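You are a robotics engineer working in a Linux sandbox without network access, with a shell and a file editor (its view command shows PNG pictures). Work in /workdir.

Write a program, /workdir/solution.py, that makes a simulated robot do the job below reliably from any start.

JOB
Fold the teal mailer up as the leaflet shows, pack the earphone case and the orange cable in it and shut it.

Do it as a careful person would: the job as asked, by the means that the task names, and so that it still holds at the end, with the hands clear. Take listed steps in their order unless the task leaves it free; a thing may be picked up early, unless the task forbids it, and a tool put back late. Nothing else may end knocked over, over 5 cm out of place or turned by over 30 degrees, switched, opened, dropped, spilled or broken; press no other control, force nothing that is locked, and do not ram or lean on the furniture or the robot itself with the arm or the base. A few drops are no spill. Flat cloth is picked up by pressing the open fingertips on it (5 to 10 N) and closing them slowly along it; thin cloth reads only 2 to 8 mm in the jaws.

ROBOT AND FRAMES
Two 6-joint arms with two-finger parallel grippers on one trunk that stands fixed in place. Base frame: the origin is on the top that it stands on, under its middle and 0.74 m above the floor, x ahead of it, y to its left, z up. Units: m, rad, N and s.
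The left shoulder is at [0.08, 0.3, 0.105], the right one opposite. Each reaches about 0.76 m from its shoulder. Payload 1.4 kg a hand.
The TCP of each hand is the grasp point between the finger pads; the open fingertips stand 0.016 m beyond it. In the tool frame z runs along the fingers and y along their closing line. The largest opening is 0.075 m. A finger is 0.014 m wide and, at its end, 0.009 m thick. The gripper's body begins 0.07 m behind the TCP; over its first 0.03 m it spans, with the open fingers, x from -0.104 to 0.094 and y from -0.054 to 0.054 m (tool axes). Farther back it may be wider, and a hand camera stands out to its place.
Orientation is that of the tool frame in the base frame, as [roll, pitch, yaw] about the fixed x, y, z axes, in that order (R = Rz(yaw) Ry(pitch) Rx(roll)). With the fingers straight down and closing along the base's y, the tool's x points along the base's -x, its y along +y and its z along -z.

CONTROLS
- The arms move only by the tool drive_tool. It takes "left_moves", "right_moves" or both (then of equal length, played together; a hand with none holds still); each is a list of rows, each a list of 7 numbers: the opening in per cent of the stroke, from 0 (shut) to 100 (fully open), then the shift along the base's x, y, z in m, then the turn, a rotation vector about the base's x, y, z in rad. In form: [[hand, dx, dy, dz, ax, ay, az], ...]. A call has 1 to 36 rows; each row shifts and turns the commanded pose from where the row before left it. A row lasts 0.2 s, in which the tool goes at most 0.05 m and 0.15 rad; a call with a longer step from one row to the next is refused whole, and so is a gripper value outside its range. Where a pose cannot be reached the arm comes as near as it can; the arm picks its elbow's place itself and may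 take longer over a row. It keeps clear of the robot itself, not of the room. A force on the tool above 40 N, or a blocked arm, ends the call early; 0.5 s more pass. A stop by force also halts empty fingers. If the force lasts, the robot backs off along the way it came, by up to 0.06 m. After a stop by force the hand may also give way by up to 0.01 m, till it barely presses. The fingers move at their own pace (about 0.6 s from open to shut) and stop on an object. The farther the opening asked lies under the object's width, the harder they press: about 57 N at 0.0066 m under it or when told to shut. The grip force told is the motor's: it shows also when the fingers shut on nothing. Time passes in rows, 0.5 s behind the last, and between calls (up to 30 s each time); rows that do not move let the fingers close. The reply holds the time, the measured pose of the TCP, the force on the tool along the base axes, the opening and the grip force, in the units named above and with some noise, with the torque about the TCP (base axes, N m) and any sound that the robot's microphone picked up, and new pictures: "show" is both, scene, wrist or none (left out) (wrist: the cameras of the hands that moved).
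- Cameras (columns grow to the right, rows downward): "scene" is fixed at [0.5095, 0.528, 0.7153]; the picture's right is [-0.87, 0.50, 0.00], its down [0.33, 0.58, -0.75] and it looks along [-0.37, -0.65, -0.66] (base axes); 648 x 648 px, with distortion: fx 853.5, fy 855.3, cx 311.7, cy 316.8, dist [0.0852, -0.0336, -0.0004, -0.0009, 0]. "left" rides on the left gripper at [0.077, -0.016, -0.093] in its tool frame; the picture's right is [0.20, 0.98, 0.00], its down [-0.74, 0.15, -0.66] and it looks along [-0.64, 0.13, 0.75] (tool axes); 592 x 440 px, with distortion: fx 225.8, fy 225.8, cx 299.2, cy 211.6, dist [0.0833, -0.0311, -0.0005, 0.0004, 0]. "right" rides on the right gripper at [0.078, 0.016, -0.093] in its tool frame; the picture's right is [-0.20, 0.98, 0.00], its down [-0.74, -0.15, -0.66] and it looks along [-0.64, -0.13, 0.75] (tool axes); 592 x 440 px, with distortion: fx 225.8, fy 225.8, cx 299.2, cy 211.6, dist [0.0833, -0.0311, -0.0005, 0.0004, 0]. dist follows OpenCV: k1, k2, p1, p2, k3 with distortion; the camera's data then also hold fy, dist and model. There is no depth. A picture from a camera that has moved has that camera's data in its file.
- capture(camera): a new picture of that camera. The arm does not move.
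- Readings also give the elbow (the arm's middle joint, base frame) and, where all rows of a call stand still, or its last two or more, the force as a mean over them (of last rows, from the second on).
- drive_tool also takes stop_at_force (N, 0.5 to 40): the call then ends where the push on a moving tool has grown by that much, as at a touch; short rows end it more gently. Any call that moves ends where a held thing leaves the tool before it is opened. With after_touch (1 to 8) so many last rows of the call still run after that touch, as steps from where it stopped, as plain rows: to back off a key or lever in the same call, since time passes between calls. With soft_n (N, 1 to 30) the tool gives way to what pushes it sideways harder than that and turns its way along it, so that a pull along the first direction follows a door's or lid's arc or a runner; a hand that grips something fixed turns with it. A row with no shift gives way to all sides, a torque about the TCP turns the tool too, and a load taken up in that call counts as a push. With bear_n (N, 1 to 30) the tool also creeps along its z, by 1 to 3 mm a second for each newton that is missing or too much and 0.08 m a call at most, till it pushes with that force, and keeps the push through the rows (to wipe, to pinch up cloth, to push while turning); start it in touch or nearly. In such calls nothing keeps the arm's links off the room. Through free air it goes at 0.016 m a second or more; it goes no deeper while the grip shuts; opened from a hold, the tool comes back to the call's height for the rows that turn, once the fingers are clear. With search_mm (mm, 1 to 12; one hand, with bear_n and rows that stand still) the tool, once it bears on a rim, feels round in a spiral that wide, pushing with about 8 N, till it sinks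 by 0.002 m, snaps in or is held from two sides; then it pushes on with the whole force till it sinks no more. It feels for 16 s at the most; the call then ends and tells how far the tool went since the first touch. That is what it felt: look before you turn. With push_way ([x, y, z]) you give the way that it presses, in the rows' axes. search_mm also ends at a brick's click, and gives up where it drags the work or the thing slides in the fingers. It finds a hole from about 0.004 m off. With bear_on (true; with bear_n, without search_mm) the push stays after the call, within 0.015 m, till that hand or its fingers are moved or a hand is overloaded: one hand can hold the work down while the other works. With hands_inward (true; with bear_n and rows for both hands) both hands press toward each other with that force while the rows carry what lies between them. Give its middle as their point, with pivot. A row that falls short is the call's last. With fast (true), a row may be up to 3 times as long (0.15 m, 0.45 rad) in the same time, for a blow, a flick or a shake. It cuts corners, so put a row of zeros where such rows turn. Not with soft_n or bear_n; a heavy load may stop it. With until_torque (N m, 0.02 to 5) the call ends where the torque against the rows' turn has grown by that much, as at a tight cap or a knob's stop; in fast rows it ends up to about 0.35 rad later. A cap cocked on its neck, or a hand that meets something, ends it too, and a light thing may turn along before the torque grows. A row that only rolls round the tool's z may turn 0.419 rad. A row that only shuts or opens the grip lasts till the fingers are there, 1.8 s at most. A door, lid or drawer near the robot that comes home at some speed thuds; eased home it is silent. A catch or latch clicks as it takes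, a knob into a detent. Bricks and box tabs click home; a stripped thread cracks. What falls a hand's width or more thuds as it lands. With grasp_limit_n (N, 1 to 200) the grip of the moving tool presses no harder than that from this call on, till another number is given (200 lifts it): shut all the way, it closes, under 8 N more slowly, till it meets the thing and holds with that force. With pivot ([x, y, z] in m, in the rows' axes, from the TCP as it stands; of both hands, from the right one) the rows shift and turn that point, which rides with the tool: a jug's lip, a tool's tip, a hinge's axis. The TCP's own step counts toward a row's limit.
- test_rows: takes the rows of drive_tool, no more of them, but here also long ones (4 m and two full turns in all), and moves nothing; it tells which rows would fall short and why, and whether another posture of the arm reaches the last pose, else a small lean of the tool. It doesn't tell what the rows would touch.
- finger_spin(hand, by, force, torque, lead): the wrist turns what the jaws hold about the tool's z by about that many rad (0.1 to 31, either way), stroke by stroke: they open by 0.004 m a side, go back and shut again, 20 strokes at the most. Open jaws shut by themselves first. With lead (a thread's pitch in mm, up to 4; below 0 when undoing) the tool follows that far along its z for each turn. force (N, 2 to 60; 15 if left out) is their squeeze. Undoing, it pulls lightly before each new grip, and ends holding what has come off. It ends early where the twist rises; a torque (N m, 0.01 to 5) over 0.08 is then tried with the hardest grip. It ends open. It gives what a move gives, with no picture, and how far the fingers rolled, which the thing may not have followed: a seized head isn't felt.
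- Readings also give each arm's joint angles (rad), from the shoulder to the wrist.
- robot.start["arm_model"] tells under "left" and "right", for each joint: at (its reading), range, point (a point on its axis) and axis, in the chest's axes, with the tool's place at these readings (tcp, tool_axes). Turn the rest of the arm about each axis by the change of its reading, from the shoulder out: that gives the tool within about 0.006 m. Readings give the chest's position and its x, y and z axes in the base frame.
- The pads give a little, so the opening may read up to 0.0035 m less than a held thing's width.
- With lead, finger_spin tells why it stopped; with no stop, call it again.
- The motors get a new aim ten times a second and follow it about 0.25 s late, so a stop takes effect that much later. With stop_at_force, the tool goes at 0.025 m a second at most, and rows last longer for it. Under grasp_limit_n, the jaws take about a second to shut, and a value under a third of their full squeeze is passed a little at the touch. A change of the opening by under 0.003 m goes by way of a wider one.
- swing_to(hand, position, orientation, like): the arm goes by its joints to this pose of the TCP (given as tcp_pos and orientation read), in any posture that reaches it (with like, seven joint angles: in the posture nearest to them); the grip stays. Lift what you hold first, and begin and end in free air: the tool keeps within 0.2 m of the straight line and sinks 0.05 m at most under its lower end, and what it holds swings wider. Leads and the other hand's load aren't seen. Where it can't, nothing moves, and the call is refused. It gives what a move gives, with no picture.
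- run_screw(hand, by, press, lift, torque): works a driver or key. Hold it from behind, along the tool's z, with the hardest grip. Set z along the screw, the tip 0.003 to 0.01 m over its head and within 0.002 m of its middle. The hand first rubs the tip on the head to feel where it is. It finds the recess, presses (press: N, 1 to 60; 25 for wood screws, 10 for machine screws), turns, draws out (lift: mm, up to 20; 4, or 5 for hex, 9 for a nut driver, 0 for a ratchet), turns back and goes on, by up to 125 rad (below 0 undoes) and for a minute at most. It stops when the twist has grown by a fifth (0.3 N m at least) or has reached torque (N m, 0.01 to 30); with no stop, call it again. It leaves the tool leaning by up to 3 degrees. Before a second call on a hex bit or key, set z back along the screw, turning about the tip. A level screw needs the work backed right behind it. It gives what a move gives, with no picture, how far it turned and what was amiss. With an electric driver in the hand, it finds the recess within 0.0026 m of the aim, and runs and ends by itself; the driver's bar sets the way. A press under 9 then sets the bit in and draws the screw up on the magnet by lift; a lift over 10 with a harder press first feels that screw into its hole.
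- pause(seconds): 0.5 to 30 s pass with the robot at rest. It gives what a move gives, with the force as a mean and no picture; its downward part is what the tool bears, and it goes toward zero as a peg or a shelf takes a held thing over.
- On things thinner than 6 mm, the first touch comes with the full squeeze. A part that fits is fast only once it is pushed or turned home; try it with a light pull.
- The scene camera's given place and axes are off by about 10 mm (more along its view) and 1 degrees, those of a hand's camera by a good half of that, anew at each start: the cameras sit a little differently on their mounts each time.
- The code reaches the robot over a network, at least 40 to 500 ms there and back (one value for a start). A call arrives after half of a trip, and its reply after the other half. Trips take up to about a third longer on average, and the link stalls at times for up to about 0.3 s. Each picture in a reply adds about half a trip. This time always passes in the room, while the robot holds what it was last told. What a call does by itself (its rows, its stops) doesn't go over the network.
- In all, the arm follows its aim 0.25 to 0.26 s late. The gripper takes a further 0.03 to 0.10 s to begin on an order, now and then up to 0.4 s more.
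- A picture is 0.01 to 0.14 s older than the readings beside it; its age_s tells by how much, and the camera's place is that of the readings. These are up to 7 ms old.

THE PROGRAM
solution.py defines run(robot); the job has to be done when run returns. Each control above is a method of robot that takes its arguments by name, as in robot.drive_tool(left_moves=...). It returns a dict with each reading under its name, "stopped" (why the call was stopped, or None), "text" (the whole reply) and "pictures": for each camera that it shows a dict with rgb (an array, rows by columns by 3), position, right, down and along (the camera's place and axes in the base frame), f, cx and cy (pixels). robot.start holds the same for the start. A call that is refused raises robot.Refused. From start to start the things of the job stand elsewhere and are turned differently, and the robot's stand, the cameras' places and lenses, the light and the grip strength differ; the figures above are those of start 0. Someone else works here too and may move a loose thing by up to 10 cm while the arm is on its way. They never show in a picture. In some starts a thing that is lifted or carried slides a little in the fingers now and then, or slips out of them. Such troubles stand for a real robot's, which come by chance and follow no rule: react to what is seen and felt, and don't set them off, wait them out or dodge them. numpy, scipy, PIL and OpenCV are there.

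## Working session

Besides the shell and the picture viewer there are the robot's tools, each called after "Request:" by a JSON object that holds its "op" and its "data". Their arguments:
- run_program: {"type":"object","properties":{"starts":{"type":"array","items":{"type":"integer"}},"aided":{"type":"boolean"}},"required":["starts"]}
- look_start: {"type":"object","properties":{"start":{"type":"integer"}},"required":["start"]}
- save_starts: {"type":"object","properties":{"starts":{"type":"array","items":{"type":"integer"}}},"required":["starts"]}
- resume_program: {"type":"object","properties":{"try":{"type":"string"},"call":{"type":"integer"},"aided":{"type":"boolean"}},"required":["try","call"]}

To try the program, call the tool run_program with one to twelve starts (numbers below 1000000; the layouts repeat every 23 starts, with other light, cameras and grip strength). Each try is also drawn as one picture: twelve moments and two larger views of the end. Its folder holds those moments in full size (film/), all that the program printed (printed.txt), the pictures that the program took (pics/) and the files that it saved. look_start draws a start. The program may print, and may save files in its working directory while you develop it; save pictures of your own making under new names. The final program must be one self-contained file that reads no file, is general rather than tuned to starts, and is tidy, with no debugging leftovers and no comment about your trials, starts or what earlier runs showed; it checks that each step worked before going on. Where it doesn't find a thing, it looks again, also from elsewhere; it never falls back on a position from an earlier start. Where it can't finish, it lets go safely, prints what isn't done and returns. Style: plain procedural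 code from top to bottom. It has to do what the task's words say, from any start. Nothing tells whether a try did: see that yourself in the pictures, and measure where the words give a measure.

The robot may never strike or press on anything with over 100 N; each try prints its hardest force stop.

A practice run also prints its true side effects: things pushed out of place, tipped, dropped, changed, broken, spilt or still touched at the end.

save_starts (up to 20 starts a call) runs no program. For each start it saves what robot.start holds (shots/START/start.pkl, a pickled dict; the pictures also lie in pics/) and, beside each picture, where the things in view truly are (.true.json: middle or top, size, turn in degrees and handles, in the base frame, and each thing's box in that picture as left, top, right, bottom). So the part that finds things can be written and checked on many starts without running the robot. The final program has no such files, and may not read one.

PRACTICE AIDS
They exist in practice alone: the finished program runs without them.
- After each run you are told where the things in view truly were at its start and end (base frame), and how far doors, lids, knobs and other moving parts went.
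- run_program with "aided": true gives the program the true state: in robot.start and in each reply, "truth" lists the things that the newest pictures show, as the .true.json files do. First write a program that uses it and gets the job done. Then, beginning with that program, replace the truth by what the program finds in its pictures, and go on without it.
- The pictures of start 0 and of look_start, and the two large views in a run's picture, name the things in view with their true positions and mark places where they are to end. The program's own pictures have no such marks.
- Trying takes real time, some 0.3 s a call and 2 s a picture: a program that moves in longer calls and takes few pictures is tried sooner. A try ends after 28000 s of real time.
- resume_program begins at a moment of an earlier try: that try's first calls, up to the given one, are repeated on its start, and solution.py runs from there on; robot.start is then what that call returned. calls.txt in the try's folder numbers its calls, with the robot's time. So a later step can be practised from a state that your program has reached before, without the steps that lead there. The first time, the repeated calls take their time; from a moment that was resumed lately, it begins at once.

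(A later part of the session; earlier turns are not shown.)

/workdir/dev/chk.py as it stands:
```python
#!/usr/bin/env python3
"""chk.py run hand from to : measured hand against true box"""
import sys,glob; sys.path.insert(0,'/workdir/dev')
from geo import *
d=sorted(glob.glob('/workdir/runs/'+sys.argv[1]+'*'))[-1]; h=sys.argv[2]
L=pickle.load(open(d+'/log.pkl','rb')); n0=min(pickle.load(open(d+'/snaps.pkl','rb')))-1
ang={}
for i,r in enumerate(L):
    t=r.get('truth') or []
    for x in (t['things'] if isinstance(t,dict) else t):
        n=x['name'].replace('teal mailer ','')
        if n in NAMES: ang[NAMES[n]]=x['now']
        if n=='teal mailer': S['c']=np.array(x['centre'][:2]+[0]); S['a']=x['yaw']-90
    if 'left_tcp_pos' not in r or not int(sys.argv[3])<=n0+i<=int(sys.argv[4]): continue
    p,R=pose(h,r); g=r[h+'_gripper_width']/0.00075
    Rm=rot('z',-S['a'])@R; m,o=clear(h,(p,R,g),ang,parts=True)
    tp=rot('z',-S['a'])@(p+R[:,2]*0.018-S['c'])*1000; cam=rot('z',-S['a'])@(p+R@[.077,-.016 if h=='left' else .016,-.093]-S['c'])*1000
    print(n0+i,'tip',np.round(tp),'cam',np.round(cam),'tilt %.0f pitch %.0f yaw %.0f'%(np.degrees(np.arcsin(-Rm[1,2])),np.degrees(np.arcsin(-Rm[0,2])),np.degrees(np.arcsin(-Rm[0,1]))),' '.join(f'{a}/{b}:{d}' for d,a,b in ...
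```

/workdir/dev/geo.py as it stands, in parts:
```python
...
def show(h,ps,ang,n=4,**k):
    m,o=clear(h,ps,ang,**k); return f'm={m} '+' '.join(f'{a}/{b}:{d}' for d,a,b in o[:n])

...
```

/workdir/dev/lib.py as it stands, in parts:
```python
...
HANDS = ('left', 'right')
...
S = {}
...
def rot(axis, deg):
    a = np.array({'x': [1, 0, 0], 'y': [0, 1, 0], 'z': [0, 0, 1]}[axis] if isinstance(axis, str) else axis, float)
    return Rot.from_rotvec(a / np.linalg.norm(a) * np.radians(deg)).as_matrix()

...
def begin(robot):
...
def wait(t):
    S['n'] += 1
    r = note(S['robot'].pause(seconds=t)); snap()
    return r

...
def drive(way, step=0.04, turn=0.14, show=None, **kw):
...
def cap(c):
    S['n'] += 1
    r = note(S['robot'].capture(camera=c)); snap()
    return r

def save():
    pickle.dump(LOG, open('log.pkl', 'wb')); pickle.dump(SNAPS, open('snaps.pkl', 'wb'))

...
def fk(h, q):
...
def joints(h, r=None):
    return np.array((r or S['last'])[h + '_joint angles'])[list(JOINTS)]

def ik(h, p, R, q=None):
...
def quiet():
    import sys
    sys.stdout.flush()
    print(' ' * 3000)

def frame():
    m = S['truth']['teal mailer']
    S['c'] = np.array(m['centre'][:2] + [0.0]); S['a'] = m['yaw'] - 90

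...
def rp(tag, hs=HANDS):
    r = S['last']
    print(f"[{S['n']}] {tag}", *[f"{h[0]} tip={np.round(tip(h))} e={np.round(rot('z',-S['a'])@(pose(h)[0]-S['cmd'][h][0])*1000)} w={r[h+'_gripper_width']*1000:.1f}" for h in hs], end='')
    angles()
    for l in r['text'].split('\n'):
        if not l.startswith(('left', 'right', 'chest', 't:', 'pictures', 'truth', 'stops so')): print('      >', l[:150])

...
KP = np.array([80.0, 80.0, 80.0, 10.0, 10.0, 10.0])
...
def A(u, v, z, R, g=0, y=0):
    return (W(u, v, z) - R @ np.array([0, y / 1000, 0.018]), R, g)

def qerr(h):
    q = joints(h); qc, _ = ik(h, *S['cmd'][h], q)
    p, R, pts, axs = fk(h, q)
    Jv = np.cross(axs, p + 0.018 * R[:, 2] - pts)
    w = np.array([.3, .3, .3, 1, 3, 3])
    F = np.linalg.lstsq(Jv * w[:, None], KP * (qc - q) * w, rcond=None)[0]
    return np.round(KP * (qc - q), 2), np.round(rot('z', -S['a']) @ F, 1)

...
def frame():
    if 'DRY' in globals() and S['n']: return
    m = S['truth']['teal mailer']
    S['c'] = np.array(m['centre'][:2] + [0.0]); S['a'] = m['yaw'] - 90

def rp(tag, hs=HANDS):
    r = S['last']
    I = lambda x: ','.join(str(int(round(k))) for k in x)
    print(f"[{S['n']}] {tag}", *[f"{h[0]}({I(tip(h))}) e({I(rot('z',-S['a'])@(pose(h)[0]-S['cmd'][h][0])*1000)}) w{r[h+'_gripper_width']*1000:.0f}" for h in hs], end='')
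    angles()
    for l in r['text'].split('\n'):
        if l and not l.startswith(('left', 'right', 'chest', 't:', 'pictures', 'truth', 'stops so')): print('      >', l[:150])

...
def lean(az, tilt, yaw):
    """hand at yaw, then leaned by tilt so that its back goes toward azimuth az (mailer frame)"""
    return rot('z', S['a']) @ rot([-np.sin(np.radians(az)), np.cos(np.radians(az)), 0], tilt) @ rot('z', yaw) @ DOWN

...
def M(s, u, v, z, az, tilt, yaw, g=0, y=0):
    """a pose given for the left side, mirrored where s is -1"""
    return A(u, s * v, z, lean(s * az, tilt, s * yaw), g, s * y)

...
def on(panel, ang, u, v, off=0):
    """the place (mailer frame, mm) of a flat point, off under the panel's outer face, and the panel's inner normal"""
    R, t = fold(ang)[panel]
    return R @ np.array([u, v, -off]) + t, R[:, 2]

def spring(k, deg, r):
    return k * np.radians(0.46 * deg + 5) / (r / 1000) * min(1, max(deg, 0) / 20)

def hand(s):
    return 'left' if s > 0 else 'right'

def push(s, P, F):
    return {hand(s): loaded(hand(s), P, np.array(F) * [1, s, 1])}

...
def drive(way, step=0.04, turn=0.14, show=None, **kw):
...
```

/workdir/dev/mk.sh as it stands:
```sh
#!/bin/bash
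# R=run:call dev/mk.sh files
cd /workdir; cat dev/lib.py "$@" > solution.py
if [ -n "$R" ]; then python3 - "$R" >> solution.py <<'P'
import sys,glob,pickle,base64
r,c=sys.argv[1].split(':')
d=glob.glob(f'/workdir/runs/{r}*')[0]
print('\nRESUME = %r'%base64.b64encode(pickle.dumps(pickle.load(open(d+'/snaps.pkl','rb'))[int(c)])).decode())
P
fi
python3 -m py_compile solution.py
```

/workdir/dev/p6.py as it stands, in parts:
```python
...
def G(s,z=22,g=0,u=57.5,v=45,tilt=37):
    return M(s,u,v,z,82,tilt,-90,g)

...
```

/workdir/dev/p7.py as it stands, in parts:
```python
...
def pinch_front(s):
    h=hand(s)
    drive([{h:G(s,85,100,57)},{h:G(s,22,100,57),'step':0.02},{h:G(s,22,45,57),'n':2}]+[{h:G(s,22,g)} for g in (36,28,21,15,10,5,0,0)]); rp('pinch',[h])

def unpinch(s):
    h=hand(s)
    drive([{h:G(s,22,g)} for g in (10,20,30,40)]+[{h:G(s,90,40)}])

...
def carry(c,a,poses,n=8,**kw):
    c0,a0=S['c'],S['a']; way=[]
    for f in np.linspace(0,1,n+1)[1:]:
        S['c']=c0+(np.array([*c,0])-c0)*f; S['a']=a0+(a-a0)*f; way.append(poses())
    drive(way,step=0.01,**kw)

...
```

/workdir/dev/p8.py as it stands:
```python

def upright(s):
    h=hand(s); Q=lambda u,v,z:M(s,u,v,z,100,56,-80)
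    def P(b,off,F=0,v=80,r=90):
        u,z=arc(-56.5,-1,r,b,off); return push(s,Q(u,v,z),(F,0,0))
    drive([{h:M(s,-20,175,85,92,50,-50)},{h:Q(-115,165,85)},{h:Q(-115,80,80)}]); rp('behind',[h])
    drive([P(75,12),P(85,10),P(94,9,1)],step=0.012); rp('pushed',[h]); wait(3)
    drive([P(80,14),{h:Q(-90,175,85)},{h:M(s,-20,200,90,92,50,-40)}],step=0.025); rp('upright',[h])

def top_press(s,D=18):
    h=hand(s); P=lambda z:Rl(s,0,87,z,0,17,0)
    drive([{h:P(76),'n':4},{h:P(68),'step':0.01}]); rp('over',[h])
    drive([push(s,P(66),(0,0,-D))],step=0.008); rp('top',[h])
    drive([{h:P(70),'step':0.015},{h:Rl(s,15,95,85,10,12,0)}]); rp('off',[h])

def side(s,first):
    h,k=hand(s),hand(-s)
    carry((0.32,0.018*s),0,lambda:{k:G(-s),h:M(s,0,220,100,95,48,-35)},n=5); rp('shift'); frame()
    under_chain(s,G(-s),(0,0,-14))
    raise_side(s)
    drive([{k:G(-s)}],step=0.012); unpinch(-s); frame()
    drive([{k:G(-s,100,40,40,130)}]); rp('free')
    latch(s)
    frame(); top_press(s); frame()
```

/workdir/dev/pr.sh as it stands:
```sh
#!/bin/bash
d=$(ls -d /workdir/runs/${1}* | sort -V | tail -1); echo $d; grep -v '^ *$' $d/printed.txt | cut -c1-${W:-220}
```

```bash
cd /workdir; dev/pr.sh 062 | cut -c1-190
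```

```text
/workdir/runs/062_start16
[58] behind l(-115,79,82) e(0,-1,2) w0   [345, 22, 2] 91.0 0 B=78 EBl=83 EBr=100 EFl=102 EFr=94 F=89
[59] pushed l(-60,80,91) e(-7,-1,-3) w0   [345, 22, 3] 92.0 1 B=92 EBl=83 EBr=100 EFl=102 EFr=94 F=90 Wl=2
[61] upright l(-20,197,89) e(0,-3,-1) w0   [344, 22, 2] 92.0 0 B=89 EBl=83 EBr=100 EFl=102 EFr=94 F=89 Wl=2
[62] shift l(3,218,100) e(3,-2,0) w0 r(61,-44,23) e(3,1,1) w2   [322, 16, 2] 94.0 0 B=88 EBr=100 EFl=102 EFr=94 F=89 Wl=2 Wr=14
[63] rolled l(12,244,16) e(0,-1,1) w0 r(55,-50,30) e(-3,0,0) w2   [316, 11, 17] 98.0 9 B=86 EBr=100 EFl=102 EFr=94 F=89 Or=9 Wr=14
[64] under l(11,199,14) e(0,-1,-1) w0 r(55,-50,30) e(-3,0,-1) w2   [316, 11, 17] 98.0 9 B=86 EBr=100 EFl=102 EFr=94 F=89 Or=9 Wr=14
[65] down l(11,199,14) e(-1,-1,-1) w0 r(56,-47,21) e(20,27,43) w2   [319, 12, 2] 98.0 0 B=86 Cl=6 EBl=83 EBr=100 EFl=102 EFr=94 F=89 Il=5 Ol=12 Wr=14
[66] raise l(1,138,94) e(1,1,-4) w0 r(56,-47,21) e(20,27,43) w2   [319, 12, 2] 98.0 0 B=85 Cl=7 EBl=85 EBr=100 EFl=102 EFr=94 F=89 Il=6 Ol=60
[67] turned l(0,137,95) e(0,-1,-3) w0 r(58,-45,24) e(0,0,2) w2   [298, 23, 2] 105.0 0 B=85 Cl=5 EBl=85 EBr=100 EFl=102 EFr=94 F=89 Il=5 Ol=63
[68] raise l(-1,105,80) e(-2,1,-2) w75 r(58,-47,22) e(20,22,44) w2   [300, 22, 2] 107.0 0 B=84 Cl=8 EBl=90 EBr=100 EFl=102 EFr=94 F=89 Il=7 Ol=90
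[69] V l(-3,71,50) e(-5,-1,7) w58 r(58,-47,22) e(20,22,43) w2   [300, 22, 2] 107.0 0 B=84 Cl=89 EBl=92 EBr=100 EFl=102 EFr=94 F=89 Il=11 Ol=91
[72] free l(-2,72,50) e(-5,-1,7) w59 r(40,-129,99) e(0,1,-1) w30   [300, 22, 2] 107.0 0 B=84 Cl=90 EBl=92 EBr=100 EFl=102 EFr=94 F=89 Il=11 Ol=90 Wr=13
[73] upright l(-2,71,41) e(-4,-4,10) w49   [301, 18, 2] 107.0 0 B=85 Cl=93 EBl=90 EBr=100 EFl=98 EFr=94 F=89 Il=30 Ol=90 Wr=13
[74] roll l(-1,73,31) e(-2,-5,10) w35   [307, 13, 2] 108.0 0 B=85 Cl=95 EBl=90 EBr=100 EFl=92 EFr=94 F=87 Il=52 Ol=90 Wr=13
[75] deep l(1,76,30) e(0,-6,13) w25   [309, 12, 2] 109.0 0 B=86 Cl=97 EBl=90 EBr=100 EFl=93 EFr=94 F=87 Il=62 Ol=90 Wr=13
[76] shut l(1,76,31) e(0,-13,13) w8   [307, 3, 2] 106.0 0 B=84 Cl=70 EBl=90 EBr=100 EFl=90 EFr=93 F=85 Il=110 Ol=90 Wr=13
[77] light l(1,76,31) e(0,-13,12) w9   [307, 3, 2] 106.0 0 B=84 Cl=70 EBl=90 EBr=100 EFl=90 EFr=93 F=85 Il=110 Ol=90 Wr=13
[78] down l(3,74,30) e(-14,-12,32) w9   [307, 3, 2] 106.0 0 B=84 Cl=71 EBl=90 EBr=100 EFl=90 EFr=93 F=85 Il=109 Ol=90 Wr=13
[79] down l(4,74,27) e(-27,-10,47) w9   [307, 3, 2] 106.0 0 B=84 Cl=81 EBl=90 EBr=100 EFl=90 EFr=93 F=85 Il=99 Ol=90 Wr=13
      > heard: click, click
[81] out l(9,83,73) e(0,0,-4) w37   [304, -4, 2] 105.0 0 B=85 Cl=81 EBl=90 EBr=100 EFl=90 EFr=93 F=85 Il=98 Ol=90 Wr=13
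[82] over l(0,87,71) e(0,0,3) w0   [304, -4, 2] 105.0 0 B=84 Cl=81 EBl=90 EBr=100 EFl=90 EFr=93 F=85 Il=98 Ol=90 Wr=13
[83] top l(2,85,66) e(-25,-2,43) w0   [304, -4, 2] 105.0 0 B=84 Cl=91 EBl=90 EBr=100 EFl=90 EFr=93 F=85 Il=89 Ol=90 Wr=13
[84] off l(14,92,86) e(-1,-3,1) w0   [304, -4, 2] 105.0 0 B=85 Cl=90 EBl=89 EBr=100 EFl=90 EFr=93 F=85 Il=89 Ol=90 Wr=13
[86] pinch l(57,42,23) e(0,-3,1) w2   [303, -2, 2] 103.0 0 B=84 Cl=90 EBl=90 EFl=90 EFr=93 F=89 Il=89 Ol=90 Wr=13
[87] shift l(58,41,26) e(1,-3,4) w2 r(0,-219,98) e(0,1,-1) w0   [321, -18, 2] 89.0 1 B=84 Cl=90 EBl=90 EFl=90 EFr=93 F=89 Il=89 Ol=90 Wr=13
[88] rolled l(57,47,33) e(-1,-3,3) w2 r(12,-245,14) e(0,0,-1) w0   [319, -14, 15] 87.0 8 B=84 Cl=90 EBl=90 EFl=90 EFr=93 F=89 Il=89 Ol=90
[89] under l(57,47,33) e(-1,-3,2) w2 r(11,-200,13) e(-1,0,-2) w0   [319, -14, 15] 87.0 8 B=84 Cl=90 EBl=90 EFl=90 EFr=93 F=89 Il=89 Ol=90
[90] down l(59,43,22) e(24,-33,45) w2 r(11,-200,13) e(-1,0,-2) w0   [324, -17, 2] 87.0 0 B=84 Cl=90 Cr=6 EBl=90 EBr=100 EFl=90 EFr=93 F=89 Il=89 Ir=5 Ol=90 Or=10
[91] raise l(59,43,22) e(24,-33,45) w2 r(0,-141,92) e(0,-4,-6) w0   [324, -17, 2] 87.0 0 B=84 Cl=90 Cr=7 EBl=90 EBr=100 EFl=90 EFr=93 F=89 Il=89 Ir=6 Ol=90 Or=60 Wr=13
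[92] turned l(60,41,27) e(2,-4,5) w2 r(1,-138,93) e(1,-1,-5) w0   [302, -25, 3] 76.0 1 B=84 Cl=90 Cr=6 EBl=90 EBr=100 EFl=90 EFr=93 F=89 Il=89 Ir=5 Ol=90 Or=64 Wr=13
[93] raise l(58,44,23) e(20,-26,45) w2 r(-1,-105,79) e(-2,-2,-2) w75   [304, -25, 2] 75.0 1 B=85 Cl=90 Cr=5 EBl=90 EBr=100 EFl=90 EFr=93 F=89 Il=89 Ir=5 Ol=90 Or=90 Wr=13
[94] V l(58,44,23) e(20,-26,45) w2 r(-2,-73,49) e(-4,-2,7) w59   [304, -24, 2] 75.0 0 B=85 Cl=90 Cr=79 EBl=89 EBr=100 EFl=90 EFr=94 F=88 Il=89 Ir=11 Ol=90 Or=90 Wr=13
[97] free l(44,129,96) e(4,-1,-4) w30 r(-3,-74,50) e(-4,-1,7) w59   [305, -24, 2] 75.0 0 B=84 Cl=90 Cr=80 EBr=100 EFl=90 EFr=94 F=88 Il=89 Ir=10 Ol=90 Or=90 Wr=13
[98] upright r(-2,-72,42) e(-4,3,11) w48   [305, -20, 2] 75.0 0 B=84 Cl=90 Cr=84 EBr=98 EFl=90 EFr=94 F=88 Il=89 Ir=31 Ol=90 Or=90 Wr=13
[99] roll r(-3,-73,31) e(-4,4,10) w35   [309, -17, 2] 74.0 0 B=85 Cl=90 Cr=93 EBr=91 EFl=90 EFr=93 F=88 Il=89 Ir=50 Ol=90 Or=89 Wr=13
[100] deep r(-2,-76,29) e(-3,6,13) w24   [312, -15, 2] 73.0 0 B=85 Cl=90 Cr=94 EBr=93 EFl=90 EFr=94 F=88 Il=90 Ir=65 Ol=90 Or=90 Wr=13
[101] shut r(0,-80,30) e(-2,9,12) w8   [310, -9, 5] 76.0 2 B=85 Cl=90 Cr=70 EBr=90 EFl=90 EFr=90 F=88 Il=90 Ir=110 Ol=90 Or=90 Wr=13
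[102] light r(0,-80,30) e(-2,9,12) w9   [310, -9, 5] 76.0 2 B=85 Cl=90 Cr=70 EBr=90 EFl=90 EFr=90 F=88 Il=90 Ir=110 Ol=90 Or=90 Wr=13
[103] down r(2,-80,29) e(-16,6,32) w9   [310, -9, 5] 76.0 2 B=85 Cl=90 Cr=71 EBr=90 EFl=90 EFr=90 F=88 Il=90 Ir=109 Ol=90 Or=90 Wr=13
[104] down r(2,-79,27) e(-29,4,48) w9   [310, -9, 5] 76.0 2 B=85 Cl=90 Cr=80 EBr=90 EFl=90 EFr=90 F=88 Il=90 Ir=100 Ol=90 Or=90 Wr=13
      > heard: click, click
[106] out r(1,-91,74) e(-2,0,-4) w37   [302, -4, 2] 78.0 0 B=85 Cl=90 Cr=80 EBl=90 EBr=90 EFl=90 EFr=90 F=88 Il=90 Ir=99 Ol=90 Or=90 Wr=13
[107] over r(-2,-86,69) e(-2,1,1) w0   [302, -4, 2] 78.0 0 B=85 Cl=90 Cr=80 EBr=90 EFl=90 EFr=90 F=88 Il=90 Ir=99 Ol=90 Or=90 Wr=13
[108] top r(1,-85,64) e(-27,1,41) w0   [302, -4, 2] 78.0 0 B=85 Cl=90 Cr=87 EBr=90 EFl=90 EFr=90 F=88 Il=90 Ir=93 Ol=90 Or=90 Wr=13
[109] off r(14,-96,85) e(-1,-1,0) w0   [302, -4, 2] 78.0 0 B=85 Cl=90 Cr=86 EBl=90 EBr=90 EFl=90 EFr=90 F=88 Il=90 Ir=93 Ol=90 Or=90 Wr=13
```

```bash
cd /workdir; cat > dev/p9.py <<'E'

TILT=64
BB=88
def Sd(s,p,w,y,roll=0,tilt=TILT,az=90):
    """hand from the side, jaws along u, w apart; the point y ahead of their middle is at p"""
    R=rot('z',S['a'])@rot('y',roll)@rot('z',-S['a'])@lean(s*az,tilt,s*(az-180))
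    return A(p[0],s*p[1],p[2],R,np.clip(w/0.75,0,100),s*y)

def lid_pt(r,v,L=0,off=-1.5,B=None): return on('L',dict(B=B or BB,L=L),-119.2-r,v,off)[0]

def close(h,P,w0,w1=0):
    ws=[w for w in (34,27,21,16,11,7,4,0,0) if w1<=w<w0]
    return [{h:P(w)} for w in ws]

def grip_lid(s):
    h=hand(s); P=lambda w,v=62,r=42:Sd(s,lid_pt(r,v),w,0)
    drive([{h:P(75,165,75)},{h:P(75),'step':0.02},{h:P(36),'n':2}]+close(h,P,36)); rp('grip')

def ungrip_lid(s):
    h=hand(s); P=lambda w,v=62,r=42:Sd(s,lid_pt(r,v),w,0)
    drive([{h:P(w)} for w in (8,16,26,40)]+[{h:P(40,165,75)}]); rp('ungrip',[h])

def wing(s,k=0.14):
    h=hand(s)
    def P(f,rho=36,off=3,r=48):
        p,n=on('Wl',dict(B=BB,Wl=f),-119.2-r,82+rho,off)
        w=75 if f<100 else min(75,p[0]-lid_pt(r,0,off=0)[0]+(150-f)*0.7)
        return push(s,Sd(s,p,w,w/2+9*np.clip((110-f)/40,0,1)),n*spring(k,f,rho))
    drive([{h:Sd(s,(-85,170,125),75,46)},P(-20,off=10)]); rp('ready',[h])
    drive([P(0,off=6),P(25),P(50),P(75),P(95)],step=0.012); rp('wing')
    drive([P(115),P(135),P(150)],step=0.012); rp('wing')
    Q=lambda w:Sd(s,lid_pt(44,52,off=-3),w,0)
    drive([{h:Q(w)} for w in (16,11,7,4,0,0)]); rp('pinch')

def unwing(s):
    h=hand(s); Q=lambda w,v,r=44:Sd(s,lid_pt(r,v,off=0),w,-w/2+2)
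    drive([{h:Q(12,52)},{h:Q(25,54)},{h:Q(40,62)},{h:Q(52,78)},{h:Q(55,105,52)},{h:Q(55,160,75)}],step=0.02); rp('let go')

def corner(s,L,T,F=(0,0,0),rho=31,v=35,extra=0,roll=None):
    a=dict(B=BB,L=L,T=T)
    p,n=on('T',a,-229.1-rho,v,0); q,m=on('L',a,-229.1+rho,v,0); d=p-q
    w=np.linalg.norm(d)+extra
    return push(s,Sd(s,q,w,-w/2,np.degrees(np.arctan2(-d[2],d[0])) if roll is None else roll),F)

def tuck(s,k=0.22):
    h=hand(s)
    def P(f,roll,rho=33,off=6):
        p,n=on('T',dict(B=BB,T=f),-229.1-rho,35,off)
        return push(s,Sd(s,p,75,37.5+9*np.clip((110-f)/60,0,1),roll),n*spring(k,f,rho))
    drive([{h:Sd(s,(-90,150,190),75,46,-10)},{h:Sd(s,(-90,35,205),75,46,-10)}]); rp('ready',[h])
    drive([P(0,-10),P(25,-15),P(50,-20),P(75,-25),P(95,-30)],step=0.012); rp('tuck')
    drive([dict(corner(s,0,105,(0,0,-4),extra=12),n=3),dict(corner(s,0,120,(0,0,-4)),n=3)]); rp('V')

def shut(s):
    h=hand(s)
    for Ls in ((12,24,36),(48,58),(66,73)):
        drive([corner(s,L,120,(0,0,-4)) for L in Ls],step=0.012); rp('lid',[h])
    P=lambda L,w,roll,D:push(s,Sd(s,lid_pt(80,35,L,6),w,-w/2-4,roll),(0,0,-D))
    drive([dict(P(75,55,25,3),n=3),dict(P(80,70,5,4),n=3)]); rp('free',[h])
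    drive([P(92,70,0,8)],step=0.008); rp('down',[h]); wait(8); rp('held',[h])
    drive([{h:Sd(s,(20,35,85),70,-39),'step':0.01},{h:Sd(s,(20,150,130),70,-39)}]); rp('off',[h]); wait(5); rp('end',[h])
E
cat > dev/m.py <<'E'

def run(robot):
    begin(robot); frame(); S['ang']=None
    drive([{'right':M(-1,10,200,110,90,45,-60),'left':G(1,90,100,57,70)}])
    pinch_front(1)
    carry((0.30,0.0),0,lambda:{'left':G(1)},n=4); rp('centred')
    unpinch(1); frame()
    drive([{'left':Sd(1,(0,190,130),75,0),'right':Sd(-1,(-30,190,130),75,0)}]); rp('clear'); frame()
    grip_lid(-1); frame()
    wing(1)
    ungrip_lid(-1)
    wing(-1)
    unwing(1); frame()
    tuck(1)
    unwing(-1); frame()
    shut(1)
    cap('scene')
    save(); quiet()
E
R=062:109 dev/mk.sh dev/p6.py dev/p7.py dev/p8.py dev/p9.py dev/m.py; python3 dev/dry.py 16
```

```text
dry okDRY call 116 left margin -0.04 row 5 [-0.15 -0.56  2.42  1.58  0.48 -1.9 ]
DRY call 121 right margin -0.04 row 3 [-0.15 -0.56  2.42  1.57  0.48 -1.9 ]
```

```bash
cd /workdir; sed -i 's/carry((0.30,0.0),0/carry((0.315,0.0),0/' dev/m.py; R=062:109 dev/mk.sh dev/p6.py dev/p7.py dev/p8.py dev/p9.py dev/m.py; python3 dev/dry.py 16; cat > /tmp/t.py <<'E'
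import sys; sys.path.insert(0,'/workdir/dev')
from geo import *
import geo
exec(open('/workdir/dev/p6.py').read()+open('/workdir/dev/p7.py').read()+open('/workdir/dev/p9.py').read())
S['c']=np.array([0.315,0,0])
base=dict(B=88,F=88,EFl=90,EFr=90,EBl=90,EBr=90,Ol=90,Or=90,Cl=90,Cr=90,Il=90,Ir=90)
print('grip',show('right',Sd(-1,lid_pt(42,62),3,0),base,skip=('L',),parts=True))
print('pinch',show('left',Sd(1,lid_pt(44,52,off=-3),6,0),dict(base,Wl=170),n=6,parts=True))
print('pinch T120',show('right',Sd(-1,lid_pt(44,52,off=-3),6,0),dict(base,Wr=170,T=120),n=6,parts=True))
for L in (0,36,58,73):
    print(L,show('left',corner(1,L,120)['left'],dict(base,Wl=100,Wr=100,T=120,L=L),n=6,parts=True))
E
python3 /tmp/t.py
```

```text
dry ok
grip m=0.59 Wr/fing:-1 Wr/body:3 T/fing:10 T/body:26
pinch m=0.61 L/fing:-1 Wl/fing:-1 T/fing:1 T/body:18 L/body:31 Wl/body:34
pinch T120 m=0.61 L/fing:-1 T/fing:-1 Wr/fing:-1 L/body:31 Wr/body:34 T/body:35
0 m=0.5 L/fing:0 T/fing:0 Wl/fing:7 L/body:33 Wl/body:36 T/body:37
36 m=0.55 L/fing:0 T/fing:0 Wl/fing:7 L/body:33 Wl/body:36 T/body:37
58 m=0.39 L/fing:0 T/fing:0 Wl/fing:7 F/fing:27 L/body:33 Cl/fing:34
73 m=0.3 F/fing:0 L/fing:0 T/fing:0 Wl/fing:7 Cl/fing:10 EFl/fing:11DRY call 116 left margin 0.02 row 5 [-0.13 -0.5   2.39  1.52  0.47 -1.86]
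DRY call 121 right margin 0.02 row 3 [-0.13 -0.5   2.39  1.51  0.47 -1.86]
```

```bash
cd /workdir; python3 - <<'E'
s=open('dev/p9.py').read()
s=s.replace("Q=lambda w:Sd(s,lid_pt(44,52,off=-3),w,0)","Q=lambda w:Sd(s,lid_pt(36,54,off=-3),w,0)").replace("off=3,r=48","off=3,r=42").replace("Q=lambda w,v,r=44","Q=lambda w,v,r=36").replace("Q(12,52)},{h:Q(25,54)}","Q(12,54)},{h:Q(25,56)}")
s=s.replace("corner(s,0,105,(0,0,-4),extra=12),n=3),dict(corner(s,0,120,(0,0,-4)),n=3)","corner(s,0,100,(0,0,-4),extra=12),n=3),dict(corner(s,0,103,(0,0,-4)),n=3)")
s=s.replace("(66,73)","(64,69)").replace("P(75,55,25,3)","P(72,55,28,3)")
open('dev/p9.py','w').write(s)
E
R=062:109 dev/mk.sh dev/p6.py dev/p7.py dev/p8.py dev/p9.py dev/m.py; python3 dev/dry.py 16
```

```text
dry okDRY call 116 left margin 0.02 row 5 [-0.13 -0.5   2.39  1.52  0.47 -1.86]
DRY call 121 right margin 0.02 row 3 [-0.13 -0.5   2.39  1.51  0.47 -1.86]
```

Request:
{"op": "resume_program", "data": {"try": "062_start16", "call": 109, "aided": true}}

```text
start 16: the program ran to its end; ended at 410 s after 29 calls; force stops 0; side effects: parcel on the floor; picture: runs/063_start16/film.png
truly, at the start (base frame, m): teal mailer middle [0.182, -0.076, 0.002], turned 77.0 degrees; earphone case middle [0.148, 0.215, 0.01], turned 98.0 degrees; teal mailer inside top [0.179, -0.075, 0.003], turned 77.0 degrees; orange cable middle [0.228, -0.438, 0.009], turned 178.0 degrees; yellow cloth middle [0.181, -0.615, 0.006]; teal mailer right inner wall middle [0.226, 0.113, 0.002], turned to 0.0 degrees (shut 90.0, open 0.0); blue towel middle [-0.093, -0.617, 0.01]; teal mailer right wall top middle [0.218, 0.08, 0.002], turned to 0.0 degrees (shut 90.0, open 0.0); teal mailer left inner wall middle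 [0.139, -0.265, 0.002], turned to 0.0 degrees (shut 90.0, open 0.0); teal mailer right front ear middle [0.292, 0.017, 0.002], turned to -0.0 degrees (shut 90.0, open 0.0); teal mailer right outer wall middle [0.21, 0.046, 0.002], turned to -0.0 degrees (shut 90.0, open 0.0); teal mailer left wall top middle [0.147, -0.232, 0.002], turned to 0.0 degrees (shut 90.0, open 0.0); teal mailer left front ear middle [0.241, -0.207, 0.002], turned to -0.0 degrees (shut 90.0, open 0.0); teal mailer left outer wall middle [0.155, -0.198, 0.002], turned to -0.0 degrees (shut 90.0, open 0.0); teal mailer right back ear middle [0.123, 0.056, 0.002], turned to 0.0 degrees (shut 90.0, open 0.0); teal mailer left back ear middle [0.072, -0.169, 0.002], turned to 0.0 degrees (shut 90.0, open 0.0)
truly, at the end (base frame, m): teal mailer middle [0.418, -0.013, -0.738], turned 4.0 degrees; earphone case middle [0.148, 0.215, 0.01], turned 98.0 degrees; teal mailer inside top [0.418, -0.009, -0.737], turned 4.0 degrees; orange cable middle [0.228, -0.438, 0.009], turned 178.0 degrees
truly, parts that move: teal mailer right inner wall turns from 90 (shut) to 0 (open) degrees: 0 at the start, 0 to 110.7 on the way, 91.8 at the end; teal mailer right wall top turns from 90 (shut) to 0 (open) degrees: 0 at the start, 0 to 95.6 on the way, 87.5 at the end; teal mailer left inner wall turns from 90 (shut) to 0 (open) degrees: 0 at the start, 0 to 110 on the way, 92.2 at the end; teal mailer right front ear turns from 90 (shut) to 0 (open) degrees: -0 at the start, -0 to 101.7 on the way, 89.5 at the end; teal mailer right outer wall turns from 90 (shut) to 0 (open) degrees: -0 at the start, -0 to 90.6 on the way, 89.5 at the end; teal mailer left wall top turns from 90 (shut) to 0 (open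) degrees: 0 at the start, 0 to 95.2 on the way, 87.1 at the end; teal mailer left front ear turns from 90 (shut) to 0 (open) degrees: -0 at the start, -0 to 93.9 on the way, 89.5 at the end; teal mailer left outer wall turns from 90 (shut) to 0 (open) degrees: -0 at the start, -0 to 90.5 on the way, 89.5 at the end
```

```bash
cd /workdir; dev/pr.sh | sed -E 's/ (C|E[FB]|I|O)[lr]=[0-9]+//g' | cut -c1-190
```

```text
/workdir/runs/063_start16
[111] pinch l(58,42,23) e(1,-3,1) w2   [304, -4, 2] 76.0 0 B=85 F=88 Wr=13
[112] centred l(58,42,22) e(0,-3,0) w2 r(-45,-201,110) e(0,1,0) w0   [314, 0, 2] 88.0 1 B=85 F=89 Wr=13
[114] clear l(-4,186,129) e(-4,-4,-1) w75 r(-31,-190,128) e(-1,0,-2) w75   [314, 0, 2] 88.0 0 B=85 F=89 Wr=13
[115] grip l(-4,186,129) e(-4,-4,-1) w75 r(-62,-61,107) e(-2,1,1) w2   [310, 3, 2] 90.0 0 B=85 F=88
[116] ready l(-130,108,106) e(0,-4,1) w75   [310, 3, 2] 90.0 0 B=85 F=88
[117] wing l(-73,81,109) e(-5,3,-4) w75 r(-54,-64,106) e(4,-1,0) w2   [321, -3, 2] 87.0 0 B=85 Wl=99
[118] wing l(-69,51,104) e(6,2,-2) w24 r(-60,-63,106) e(-2,0,0) w2   [311, 1, 2] 90.0 0 B=85 Wl=171
[119] pinch l(-59,52,102) e(0,-2,2) w6 r(-59,-63,106) e(-1,0,0) w2   [312, 0, 2] 89.0 0 B=85 Wl=172
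[120] ungrip r(-63,-163,139) e(-1,2,0) w40   [312, 0, 2] 89.0 0 B=85 F=89 Wl=172 Wr=6
[121] ready r(-128,-110,106) e(2,2,1) w74   [312, 0, 2] 89.0 0 B=85 F=89 Wl=172 Wr=6
[122] wing l(-55,53,102) e(3,-1,2) w6 r(-73,-83,107) e(-5,-5,-6) w74   [317, 4, 2] 91.0 0 B=85 Wl=172 Wr=103
[123] wing l(-58,53,103) e(0,-1,2) w6 r(-69,-51,106) e(7,-2,0) w24   [310, -1, 2] 86.0 0 B=85 Wl=172 Wr=172
[124] pinch l(-58,53,103) e(0,-1,3) w7 r(-53,-53,104) e(5,1,4) w6   [314, 2, 2] 90.0 0 B=85 Wl=172 Wr=172
[125] let go l(-38,160,138) e(-1,0,0) w55 r(-53,-53,104) e(5,1,3) w6   [315, 4, 3] 92.0 1 B=85 F=90 Wl=104 Wr=172
[126] ready l(-137,33,193) e(-1,-2,-4) w74   [315, 4, 3] 93.0 1 B=85 F=89 Wl=104 Wr=172
[127] tuck l(-87,27,167) e(-6,-24,50) w74 r(-51,-57,103) e(13,-4,3) w6   [325, -7, 2] 87.0 0 B=86 F=89 T=7 Wl=104 Wr=172
[128] V l(-68,33,141) e(-9,-14,20) w41 r(-45,-58,103) e(18,-5,3) w6   [333, -8, 2] 87.0 0 B=86 F=89 T=3 Wl=104 Wr=172
[129] let go l(-59,39,131) e(-1,-7,11) w41 r(-40,-157,136) e(-3,3,-3) w55   [333, -4, 2] 76.0 0 B=86 F=89 Wl=103 Wr=103
[130] lid l(-3,41,111) e(-2,-2,0) w34   [424, -23, -40] 50.0 44 B=86 F=53 Wl=103 Wr=103
[131] lid l(20,40,85) e(-2,-2,1) w34   [418, -13, -738] 4.0 0 
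      > heard: thud
REACH ['left hand out of reach, approached as far as the arm can: row 2 (row 2: joint 4 at its end (1 is at the shoulder); short by 0.004 m and 0.052 rad)']
STOPPED None
[132] lid l(25,37,71) e(0,0,0) w34   [418, -13, -738] 4.0 0 
[133] free l(56,44,63) e(2,2,-2) w70   [418, -13, -738] 4.0 0 
[134] down l(50,52,31) e(0,1,-1) w70   [418, -13, -738] 4.0 0 
[135] held l(50,52,31) e(0,2,-2) w70   [418, -13, -738] 4.0 0 
REACH ['left hand out of reach, approached as far as the arm can: row 10 (row 10: joint 4 at its end (1 is at the shoulder); short by 0.017 m and 0.0 rad)']
STOPPED None
[136] off l(60,132,121) e(0,0,0) w70   [418, -13, -738] 4.0 0 
[137] end l(60,132,121) e(0,0,0) w70   [418, -13, -738] 4.0 0 
```

```bash
cd /workdir; python3 dev/chk.py 063 left 125 129; ls runs/063*/film; cat runs/063*/calls.txt | tail -22 | cut -c1-100; S=1.5 C=3 CROP=200,100,480,330 python3 dev/sheet.py 'film/0[3-8]*'
```

```text
125 tip [-38. 160. 138.] cam [-49. 294. 119.] tilt 63 pitch 2 yaw -88 L/fing:84 Wl/fing:84 T/fing:89 table/cam:96 Cl/fing:110 Ol/fing:110 B/fing:115
126 tip [-136.   36.  193.] cam [-147.  170.  170.] tilt 64 pitch -3 yaw -81 T/fing:9 L/fing:30 Wl/fing:45 T/body:46 L/body:68 Wl/body:74 Wr/fing:100
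127 tip [-99.  30. 167.] cam [-102.  163.  138.] tilt 65 pitch -12 yaw -61 T/fing:-1 L/fing:9 Wl/fing:29 T/body:35 L/body:48 Wl/body:52 Wr/fing:84
128 tip [-89.  38. 141.] cam [-92. 172. 119.] tilt 62 pitch -16 yaw -54 L/fing:-1 T/fing:-1 Wl/fing:7 T/body:31 L/body:40 Wl/body:43 B/fing:78
129 tip [-87.  25. 131.] cam [-123.  155.  114.] tilt 51 pitch -29 yaw -52 L/fing:-1 T/fing:7 Wl/fing:14 T/body:29 L/body:35 Wl/body:39 B/fing:72
00_207s.png
01_218s.png
02_232s.png
03_258s.png
04_281s.png
05_297s.png
06_313s.png
07_334s.png
08_352s.png
09_393s.png
10_410s.png
11_410s.png
117 352.2 s drive_tool
118 353.7 s drive_tool
119 361.6 s drive_tool
120 364.4 s drive_tool
121 366.2 s drive_tool
122 368.9 s drive_tool
123 370.3 s drive_tool
124 373.0 s drive_tool
125 375.4 s drive_tool
126 377.6 s drive_tool
127 380.8 s drive_tool
128 382.6 s drive_tool
129 385.0 s drive_tool
130 387.4 s drive_tool
131 388.9 s drive_tool
132 389.9 s drive_tool
133 391.7 s drive_tool
134 393.3 s drive_tool
135 401.9 s pause
136 404.5 s drive_tool
137 410.1 s pause
138 410.1 s capture
/workdir/runs/063_start16 6 (1260, 690)
```

View /tmp/a.png

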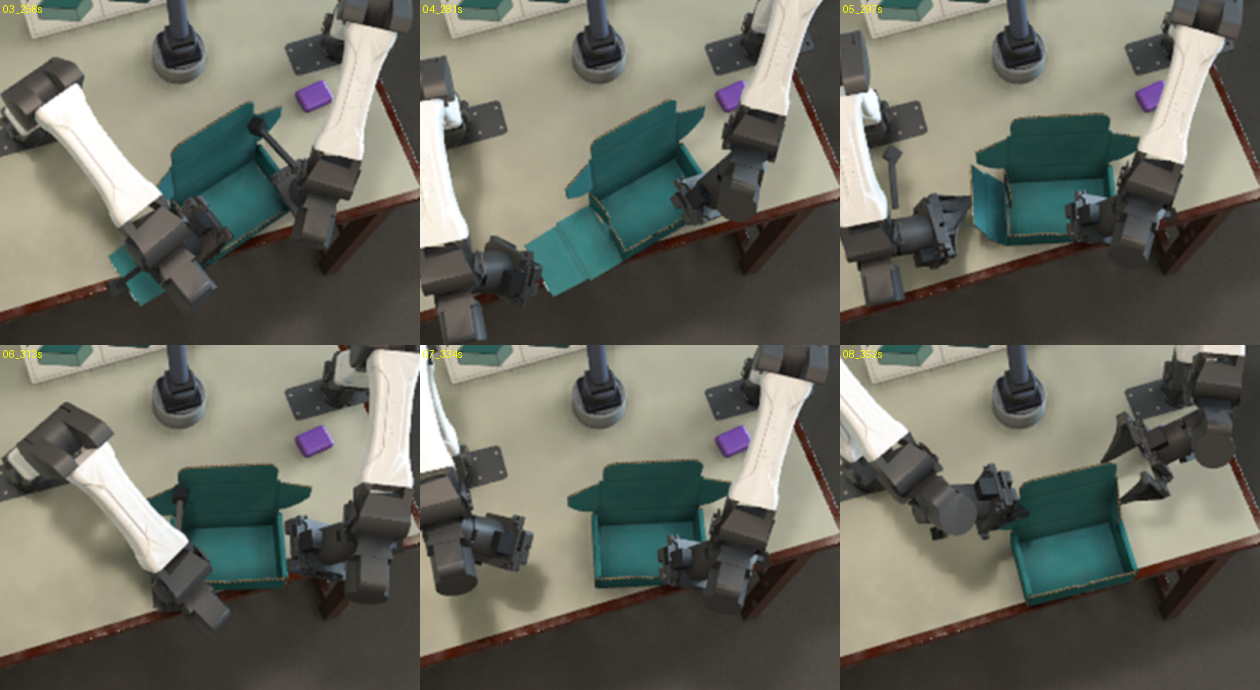

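```bash
cd /workdir; cat >> dev/p9.py <<'E'

def follow(way,gain=0.8,most=12,tag=None,**kw):
    """drive through the poses one at a time, adding to each command what the joints have lagged so far"""
    lag=S.setdefault('lag',{})
    for w in way:
        cmd={}; want={}
        for h in HANDS:
            if h in w:
                want[h]=ik(h,*w[h][:2],joints(h))[0]
                p,R,_,_=fk(h,want[h]+lag.get(h,0)); cmd[h]=(p,R,w[h][2])
        drive([cmd],step=0.012,**kw)
        for h in want:
            d=lag.get(h,0)+gain*(want[h]-joints(h))
            over=np.abs(KP*d/(most*np.array([.35,.35,.35,.22,.2,.06]))).max()
            lag[h]=d/max(over,1)
        if tag:
            rp(tag,list(want)); print('      F',*[qerr(h)[1] for h in want])

def tuck(s):
    h,k=hand(s),hand(-s); H=Sd(-s,lid_pt(36,54,off=-3),0,0)
    def P(f,roll,rho=36,off=6):
        p,n=on('T',dict(B=BB,T=f),-229.1-rho,35,off)
        return {h:Sd(s,p,75,37.5+9*np.clip((110-f)/60,0,1),roll),k:H}
    drive([{h:Sd(s,(-90,150,190),75,46,-10)},{h:Sd(s,(-90,35,210),75,46,-10)}]); rp('ready',[h])
    S['lag']={}
    follow([P(0,-10),P(15,-10),P(30,-15),P(42,-15),P(54,-20),P(66,-20),P(78,-25),P(90,-30),P(100,-30)],tag='tuck')
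    follow([{**corner(s,0,100,extra=14),k:H},{**corner(s,0,103),k:H}],tag='V')
E
cat > dev/m.py <<'E'

def run(robot):
    begin(robot); frame(); S['ang']=None
    tuck(1)
    cap('scene')
    save(); quiet()
E
R=063:125 dev/mk.sh dev/p6.py dev/p7.py dev/p8.py dev/p9.py dev/m.py; python3 dev/dry.py 16
```

```text
dry ok
```

Request:
{"op": "resume_program", "data": {"try": "063_start16", "call": 125, "aided": true}}

```text
start 16: the program ran to its end; ended at 382 s after 13 calls; force stops 0; side effects: parcel lid is still touched; parcel flap is still touched; parcel left dust is still touched; picture: runs/064_start16/film.png
truly, at the start (base frame, m): teal mailer middle [0.182, -0.076, 0.002], turned 77.0 degrees; earphone case middle [0.148, 0.215, 0.01], turned 98.0 degrees; teal mailer inside top [0.179, -0.075, 0.003], turned 77.0 degrees; orange cable middle [0.228, -0.438, 0.009], turned 178.0 degrees; yellow cloth middle [0.181, -0.615, 0.006]; teal mailer right inner wall middle [0.226, 0.113, 0.002], turned to 0.0 degrees (shut 90.0, open 0.0); blue towel middle [-0.093, -0.617, 0.01]; teal mailer right wall top middle [0.218, 0.08, 0.002], turned to 0.0 degrees (shut 90.0, open 0.0); teal mailer left inner wall middle [0.139, -0.265, 0.002], turned to 0.0 degrees (shut 90.0, open 0.0); teal mailer right front ear middle [0.292, 0.017, 0.002], turned to -0.0 degrees (shut 90.0, open 0.0); teal mailer right outer wall middle [0.21, 0.046, 0.002], turned to -0.0 degrees (shut 90.0, open 0.0); teal mailer left wall top middle [0.147, -0.232, 0.002], turned to 0.0 degrees (shut 90.0, open 0.0); teal mailer left front ear middle [0.241, -0.207, 0.002], turned to -0.0 degrees (shut 90.0, open 0.0); teal mailer left outer wall middle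 [0.155, -0.198, 0.002], turned to -0.0 degrees (shut 90.0, open 0.0); teal mailer right back ear middle [0.123, 0.056, 0.002], turned to 0.0 degrees (shut 90.0, open 0.0); teal mailer left back ear middle [0.072, -0.169, 0.002], turned to 0.0 degrees (shut 90.0, open 0.0)
truly, at the end (base frame, m): teal mailer middle [0.347, -0.011, 0.003], turned 85.0 degrees; earphone case middle [0.148, 0.215, 0.01], turned 98.0 degrees; teal mailer inside top [0.343, -0.01, 0.005], turned 85.0 degrees; orange cable middle [0.228, -0.438, 0.009], turned 178.0 degrees; teal mailer left lid wing middle [0.28, -0.062, 0.122], turned to 172.0 degrees (shut 90.0, open 0.0); teal mailer tuck flap middle [0.278, -0.002, 0.203], turned to 7.6 degrees (shut 90.0, open 0.0); teal mailer lid middle [0.282, -0.003, 0.121], turned to -0.6 degrees (shut 90.0, open 0.0); teal mailer left wall top middle [0.34, -0.1, 0.068], turned to 87.1 degrees (shut 90.0, open 0.0); teal mailer left back ear middle [0.306, -0.097, 0.036], turned to 89.5 degrees (shut 90.0, open 0.0); teal mailer right lid wing middle [0.311, 0.071, 0.122], turned to 103.3 degrees (shut 90.0, open 0.0); teal mailer left inner wall middle [0.34, -0.096, 0.037], turned to 92.2 degrees (shut 90.0, open 0.0); teal mailer back wall middle [0.288, -0.005, 0.035], turned to 85.8 degrees (shut 90.0, open 0.0); teal mailer left outer wall middle [0.339, -0.103, 0.036], turned to 89.5 degrees (shut 90.0, open 0.0); teal mailer left front ear middle [0.372, -0.103, 0.035], turned to 89.5 degrees (shut 90.0, open 0.0); teal mailer front wall middle [0.404, -0.015, 0.034], turned to 88.6 degrees (shut 90.0, open 0.0); teal mailer right wall top middle [0.355, 0.08, 0.065], turned to 87.5 degrees (shut 90.0, open 0.0)
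truly, parts that move: teal mailer right inner wall turns from 90 (shut) to 0 (open) degrees: 0 at the start, 0 to 91.8 on the way, 91.8 at the end; teal mailer right wall top turns from 90 (shut) to 0 (open) degrees: 0 at the start, 0 to 87.6 on the way, 87.5 at the end; teal mailer left inner wall turns from 90 (shut) to 0 (open) degrees: 0 at the start, 0 to 92.2 on the way, 92.2 at the end; teal mailer right front ear turns from 90 (shut) to 0 (open) degrees: -0 at the start, -0 to 89.5 on the way, 89.5 at the end; teal mailer right outer wall turns from 90 (shut) to 0 (open) degrees: -0 at the start, -0 to 89.5 on the way, 89.5 at the end; teal mailer left wall top turns from 90 (shut) to 0 (open) degrees: 0 at the start, 0 to 87.2 on the way, 87.1 at the end; teal mailer left front ear turns from 90 (shut) to 0 (open) degrees: -0 at the start, -0 to 89.5 on the way, 89.5 at the end; teal mailer left outer wall turns from 90 (shut) to 0 (open) degrees: -0 at the start, -0 to 89.5 on the way, 89.5 at the end
```

```bash
cd /workdir; dev/pr.sh | sed -E 's/ (C|E[FB]|I|O)[lr]=[0-9]+//g' | cut -c1-190
```

```text
/workdir/runs/064_start16
[126] ready l(-138,34,198) e(-2,-1,-4) w75   [314, 4, 3] 92.0 1 B=85 F=89 Wl=103 Wr=172
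[127] tuck l(-123,33,198) e(-5,-2,-4) w75 r(-55,-52,102) e(3,2,2) w6   [316, 7, 2] 94.0 0 B=85 F=89 T=5 Wl=103 Wr=172
      F [0.4 1.5 1.3] [-0.   1.6  0.2]
[128] tuck l(-116,34,199) e(-13,-3,-6) w75 r(-53,-53,103) e(7,2,4) w6   [319, 5, 2] 94.0 0 B=85 F=89 T=6 Wl=103 Wr=172
      F [1.7 2.3 1.9] [-0.1  3.6 -0.7]
[129] tuck l(-109,34,196) e(-21,-4,-7) w75 r(-51,-55,103) e(13,1,6) w6   [322, 3, 2] 93.0 0 B=85 F=89 T=7 Wl=103 Wr=172
      F [3.8 1.7 1.2] [-0.1  5.8 -1.7]
[130] tuck l(-100,32,195) e(-28,-7,-6) w75 r(-48,-56,102) e(21,0,7) w6   [327, 0, 2] 91.0 0 B=85 F=89 T=7 Wl=103 Wr=172
      F [4.9 2.5 0.9] [-0.2  8.4 -2.7]
[131] tuck l(-90,32,191) e(-33,-11,-3) w74 r(-47,-56,102) e(28,-2,7) w6   [329, -2, 2] 90.0 0 B=85 F=89 T=8 Wl=103 Wr=172
      F [ 6.9  2.2 -0.4] [ 0.2 12.2 -4.2]
[132] tuck l(-82,30,189) e(-38,-16,3) w74 r(-45,-58,103) e(30,-5,7) w7   [333, -6, 2] 88.0 0 B=85 F=89 T=9 Wl=103 Wr=172
      F [ 7.4  2.1 -1.4] [ 0.5 14.9 -5.2]
[133] tuck l(-72,29,184) e(-39,-23,12) w74 r(-39,-58,103) e(36,-6,7) w7   [341, -8, 2] 87.0 1 B=85 F=89 T=9 Wl=103 Wr=172
      F [ 9.   2.  -3.4] [ 0.  15.9 -5.1]
[134] tuck l(-66,28,176) e(-40,-31,22) w75 r(-38,-58,103) e(39,-7,6) w7   [343, -9, 2] 86.0 1 B=86 F=89 T=8 Wl=103 Wr=172
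      F [10.2  2.5 -4.7] [-0.4 16.  -4.8]
[135] tuck l(-62,27,175) e(-40,-39,36) w74 r(-37,-59,103) e(41,-9,5) w7   [343, -10, 2] 86.0 0 B=86 F=89 T=8 Wl=103 Wr=172
      F [10.5  4.  -6.3] [-0.2 17.1 -5.4]
[136] V l(-47,26,174) e(-39,-46,41) w56 r(-34,-59,103) e(44,-9,5) w7   [347, -11, 2] 85.0 1 B=86 F=89 T=8 Wl=103 Wr=172
      F [11.2  5.8 -6.1] [-0.6 17.1 -5.1]
[137] V l(-44,28,178) e(-30,-50,55) w40 r(-35,-58,103) e(45,-9,5) w7   [347, -11, 3] 85.0 1 B=86 F=89 T=8 Wl=103 Wr=172
      F [ 8.6  7.9 -6.7] [-1.5 16.6 -4.3]
```

```bash
cd /workdir; python3 dev/chk.py 064 right 135 137; ls runs/064*/pics; S=2 C=2 CROP=230,120,480,330 python3 dev/sheet.py 'film/1[01]*'; python3 - <<'E'
from PIL import Image
import glob
a=Image.open('/tmp/a.png'); b=Image.open(glob.glob('/workdir/runs/064*/pics/*scene.png')[-1]).convert('RGB')
W=Image.new('RGB',(1000,420+648)); W.paste(a,(0,0)); W.paste(b,(0,420)); W.save('/tmp/a.png')
E
```

```text
135 tip [-60. -51. 103.] cam [ -74. -185.   84.] tilt -63 pitch 0 yaw 89 L/fing:-1 Wr/fing:-1 T/fing:3 T/body:14 L/body:27 Wr/body:30 B/fing:38
136 tip [-60. -51. 103.] cam [ -72. -185.   84.] tilt -63 pitch 1 yaw 88 Wr/fing:-1 L/fing:0 T/fing:3 T/body:14 L/body:27 Wr/body:30 B/fing:38
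137 tip [-61. -50. 103.] cam [ -73. -184.   85.] tilt -63 pitch 0 yaw 87 Wr/fing:-1 L/fing:0 T/fing:3 T/body:13 L/body:26 Wr/body:29 B/fing:39
179_scene.json
179_scene.png
/workdir/runs/064_start16 2 (1000, 420)
```

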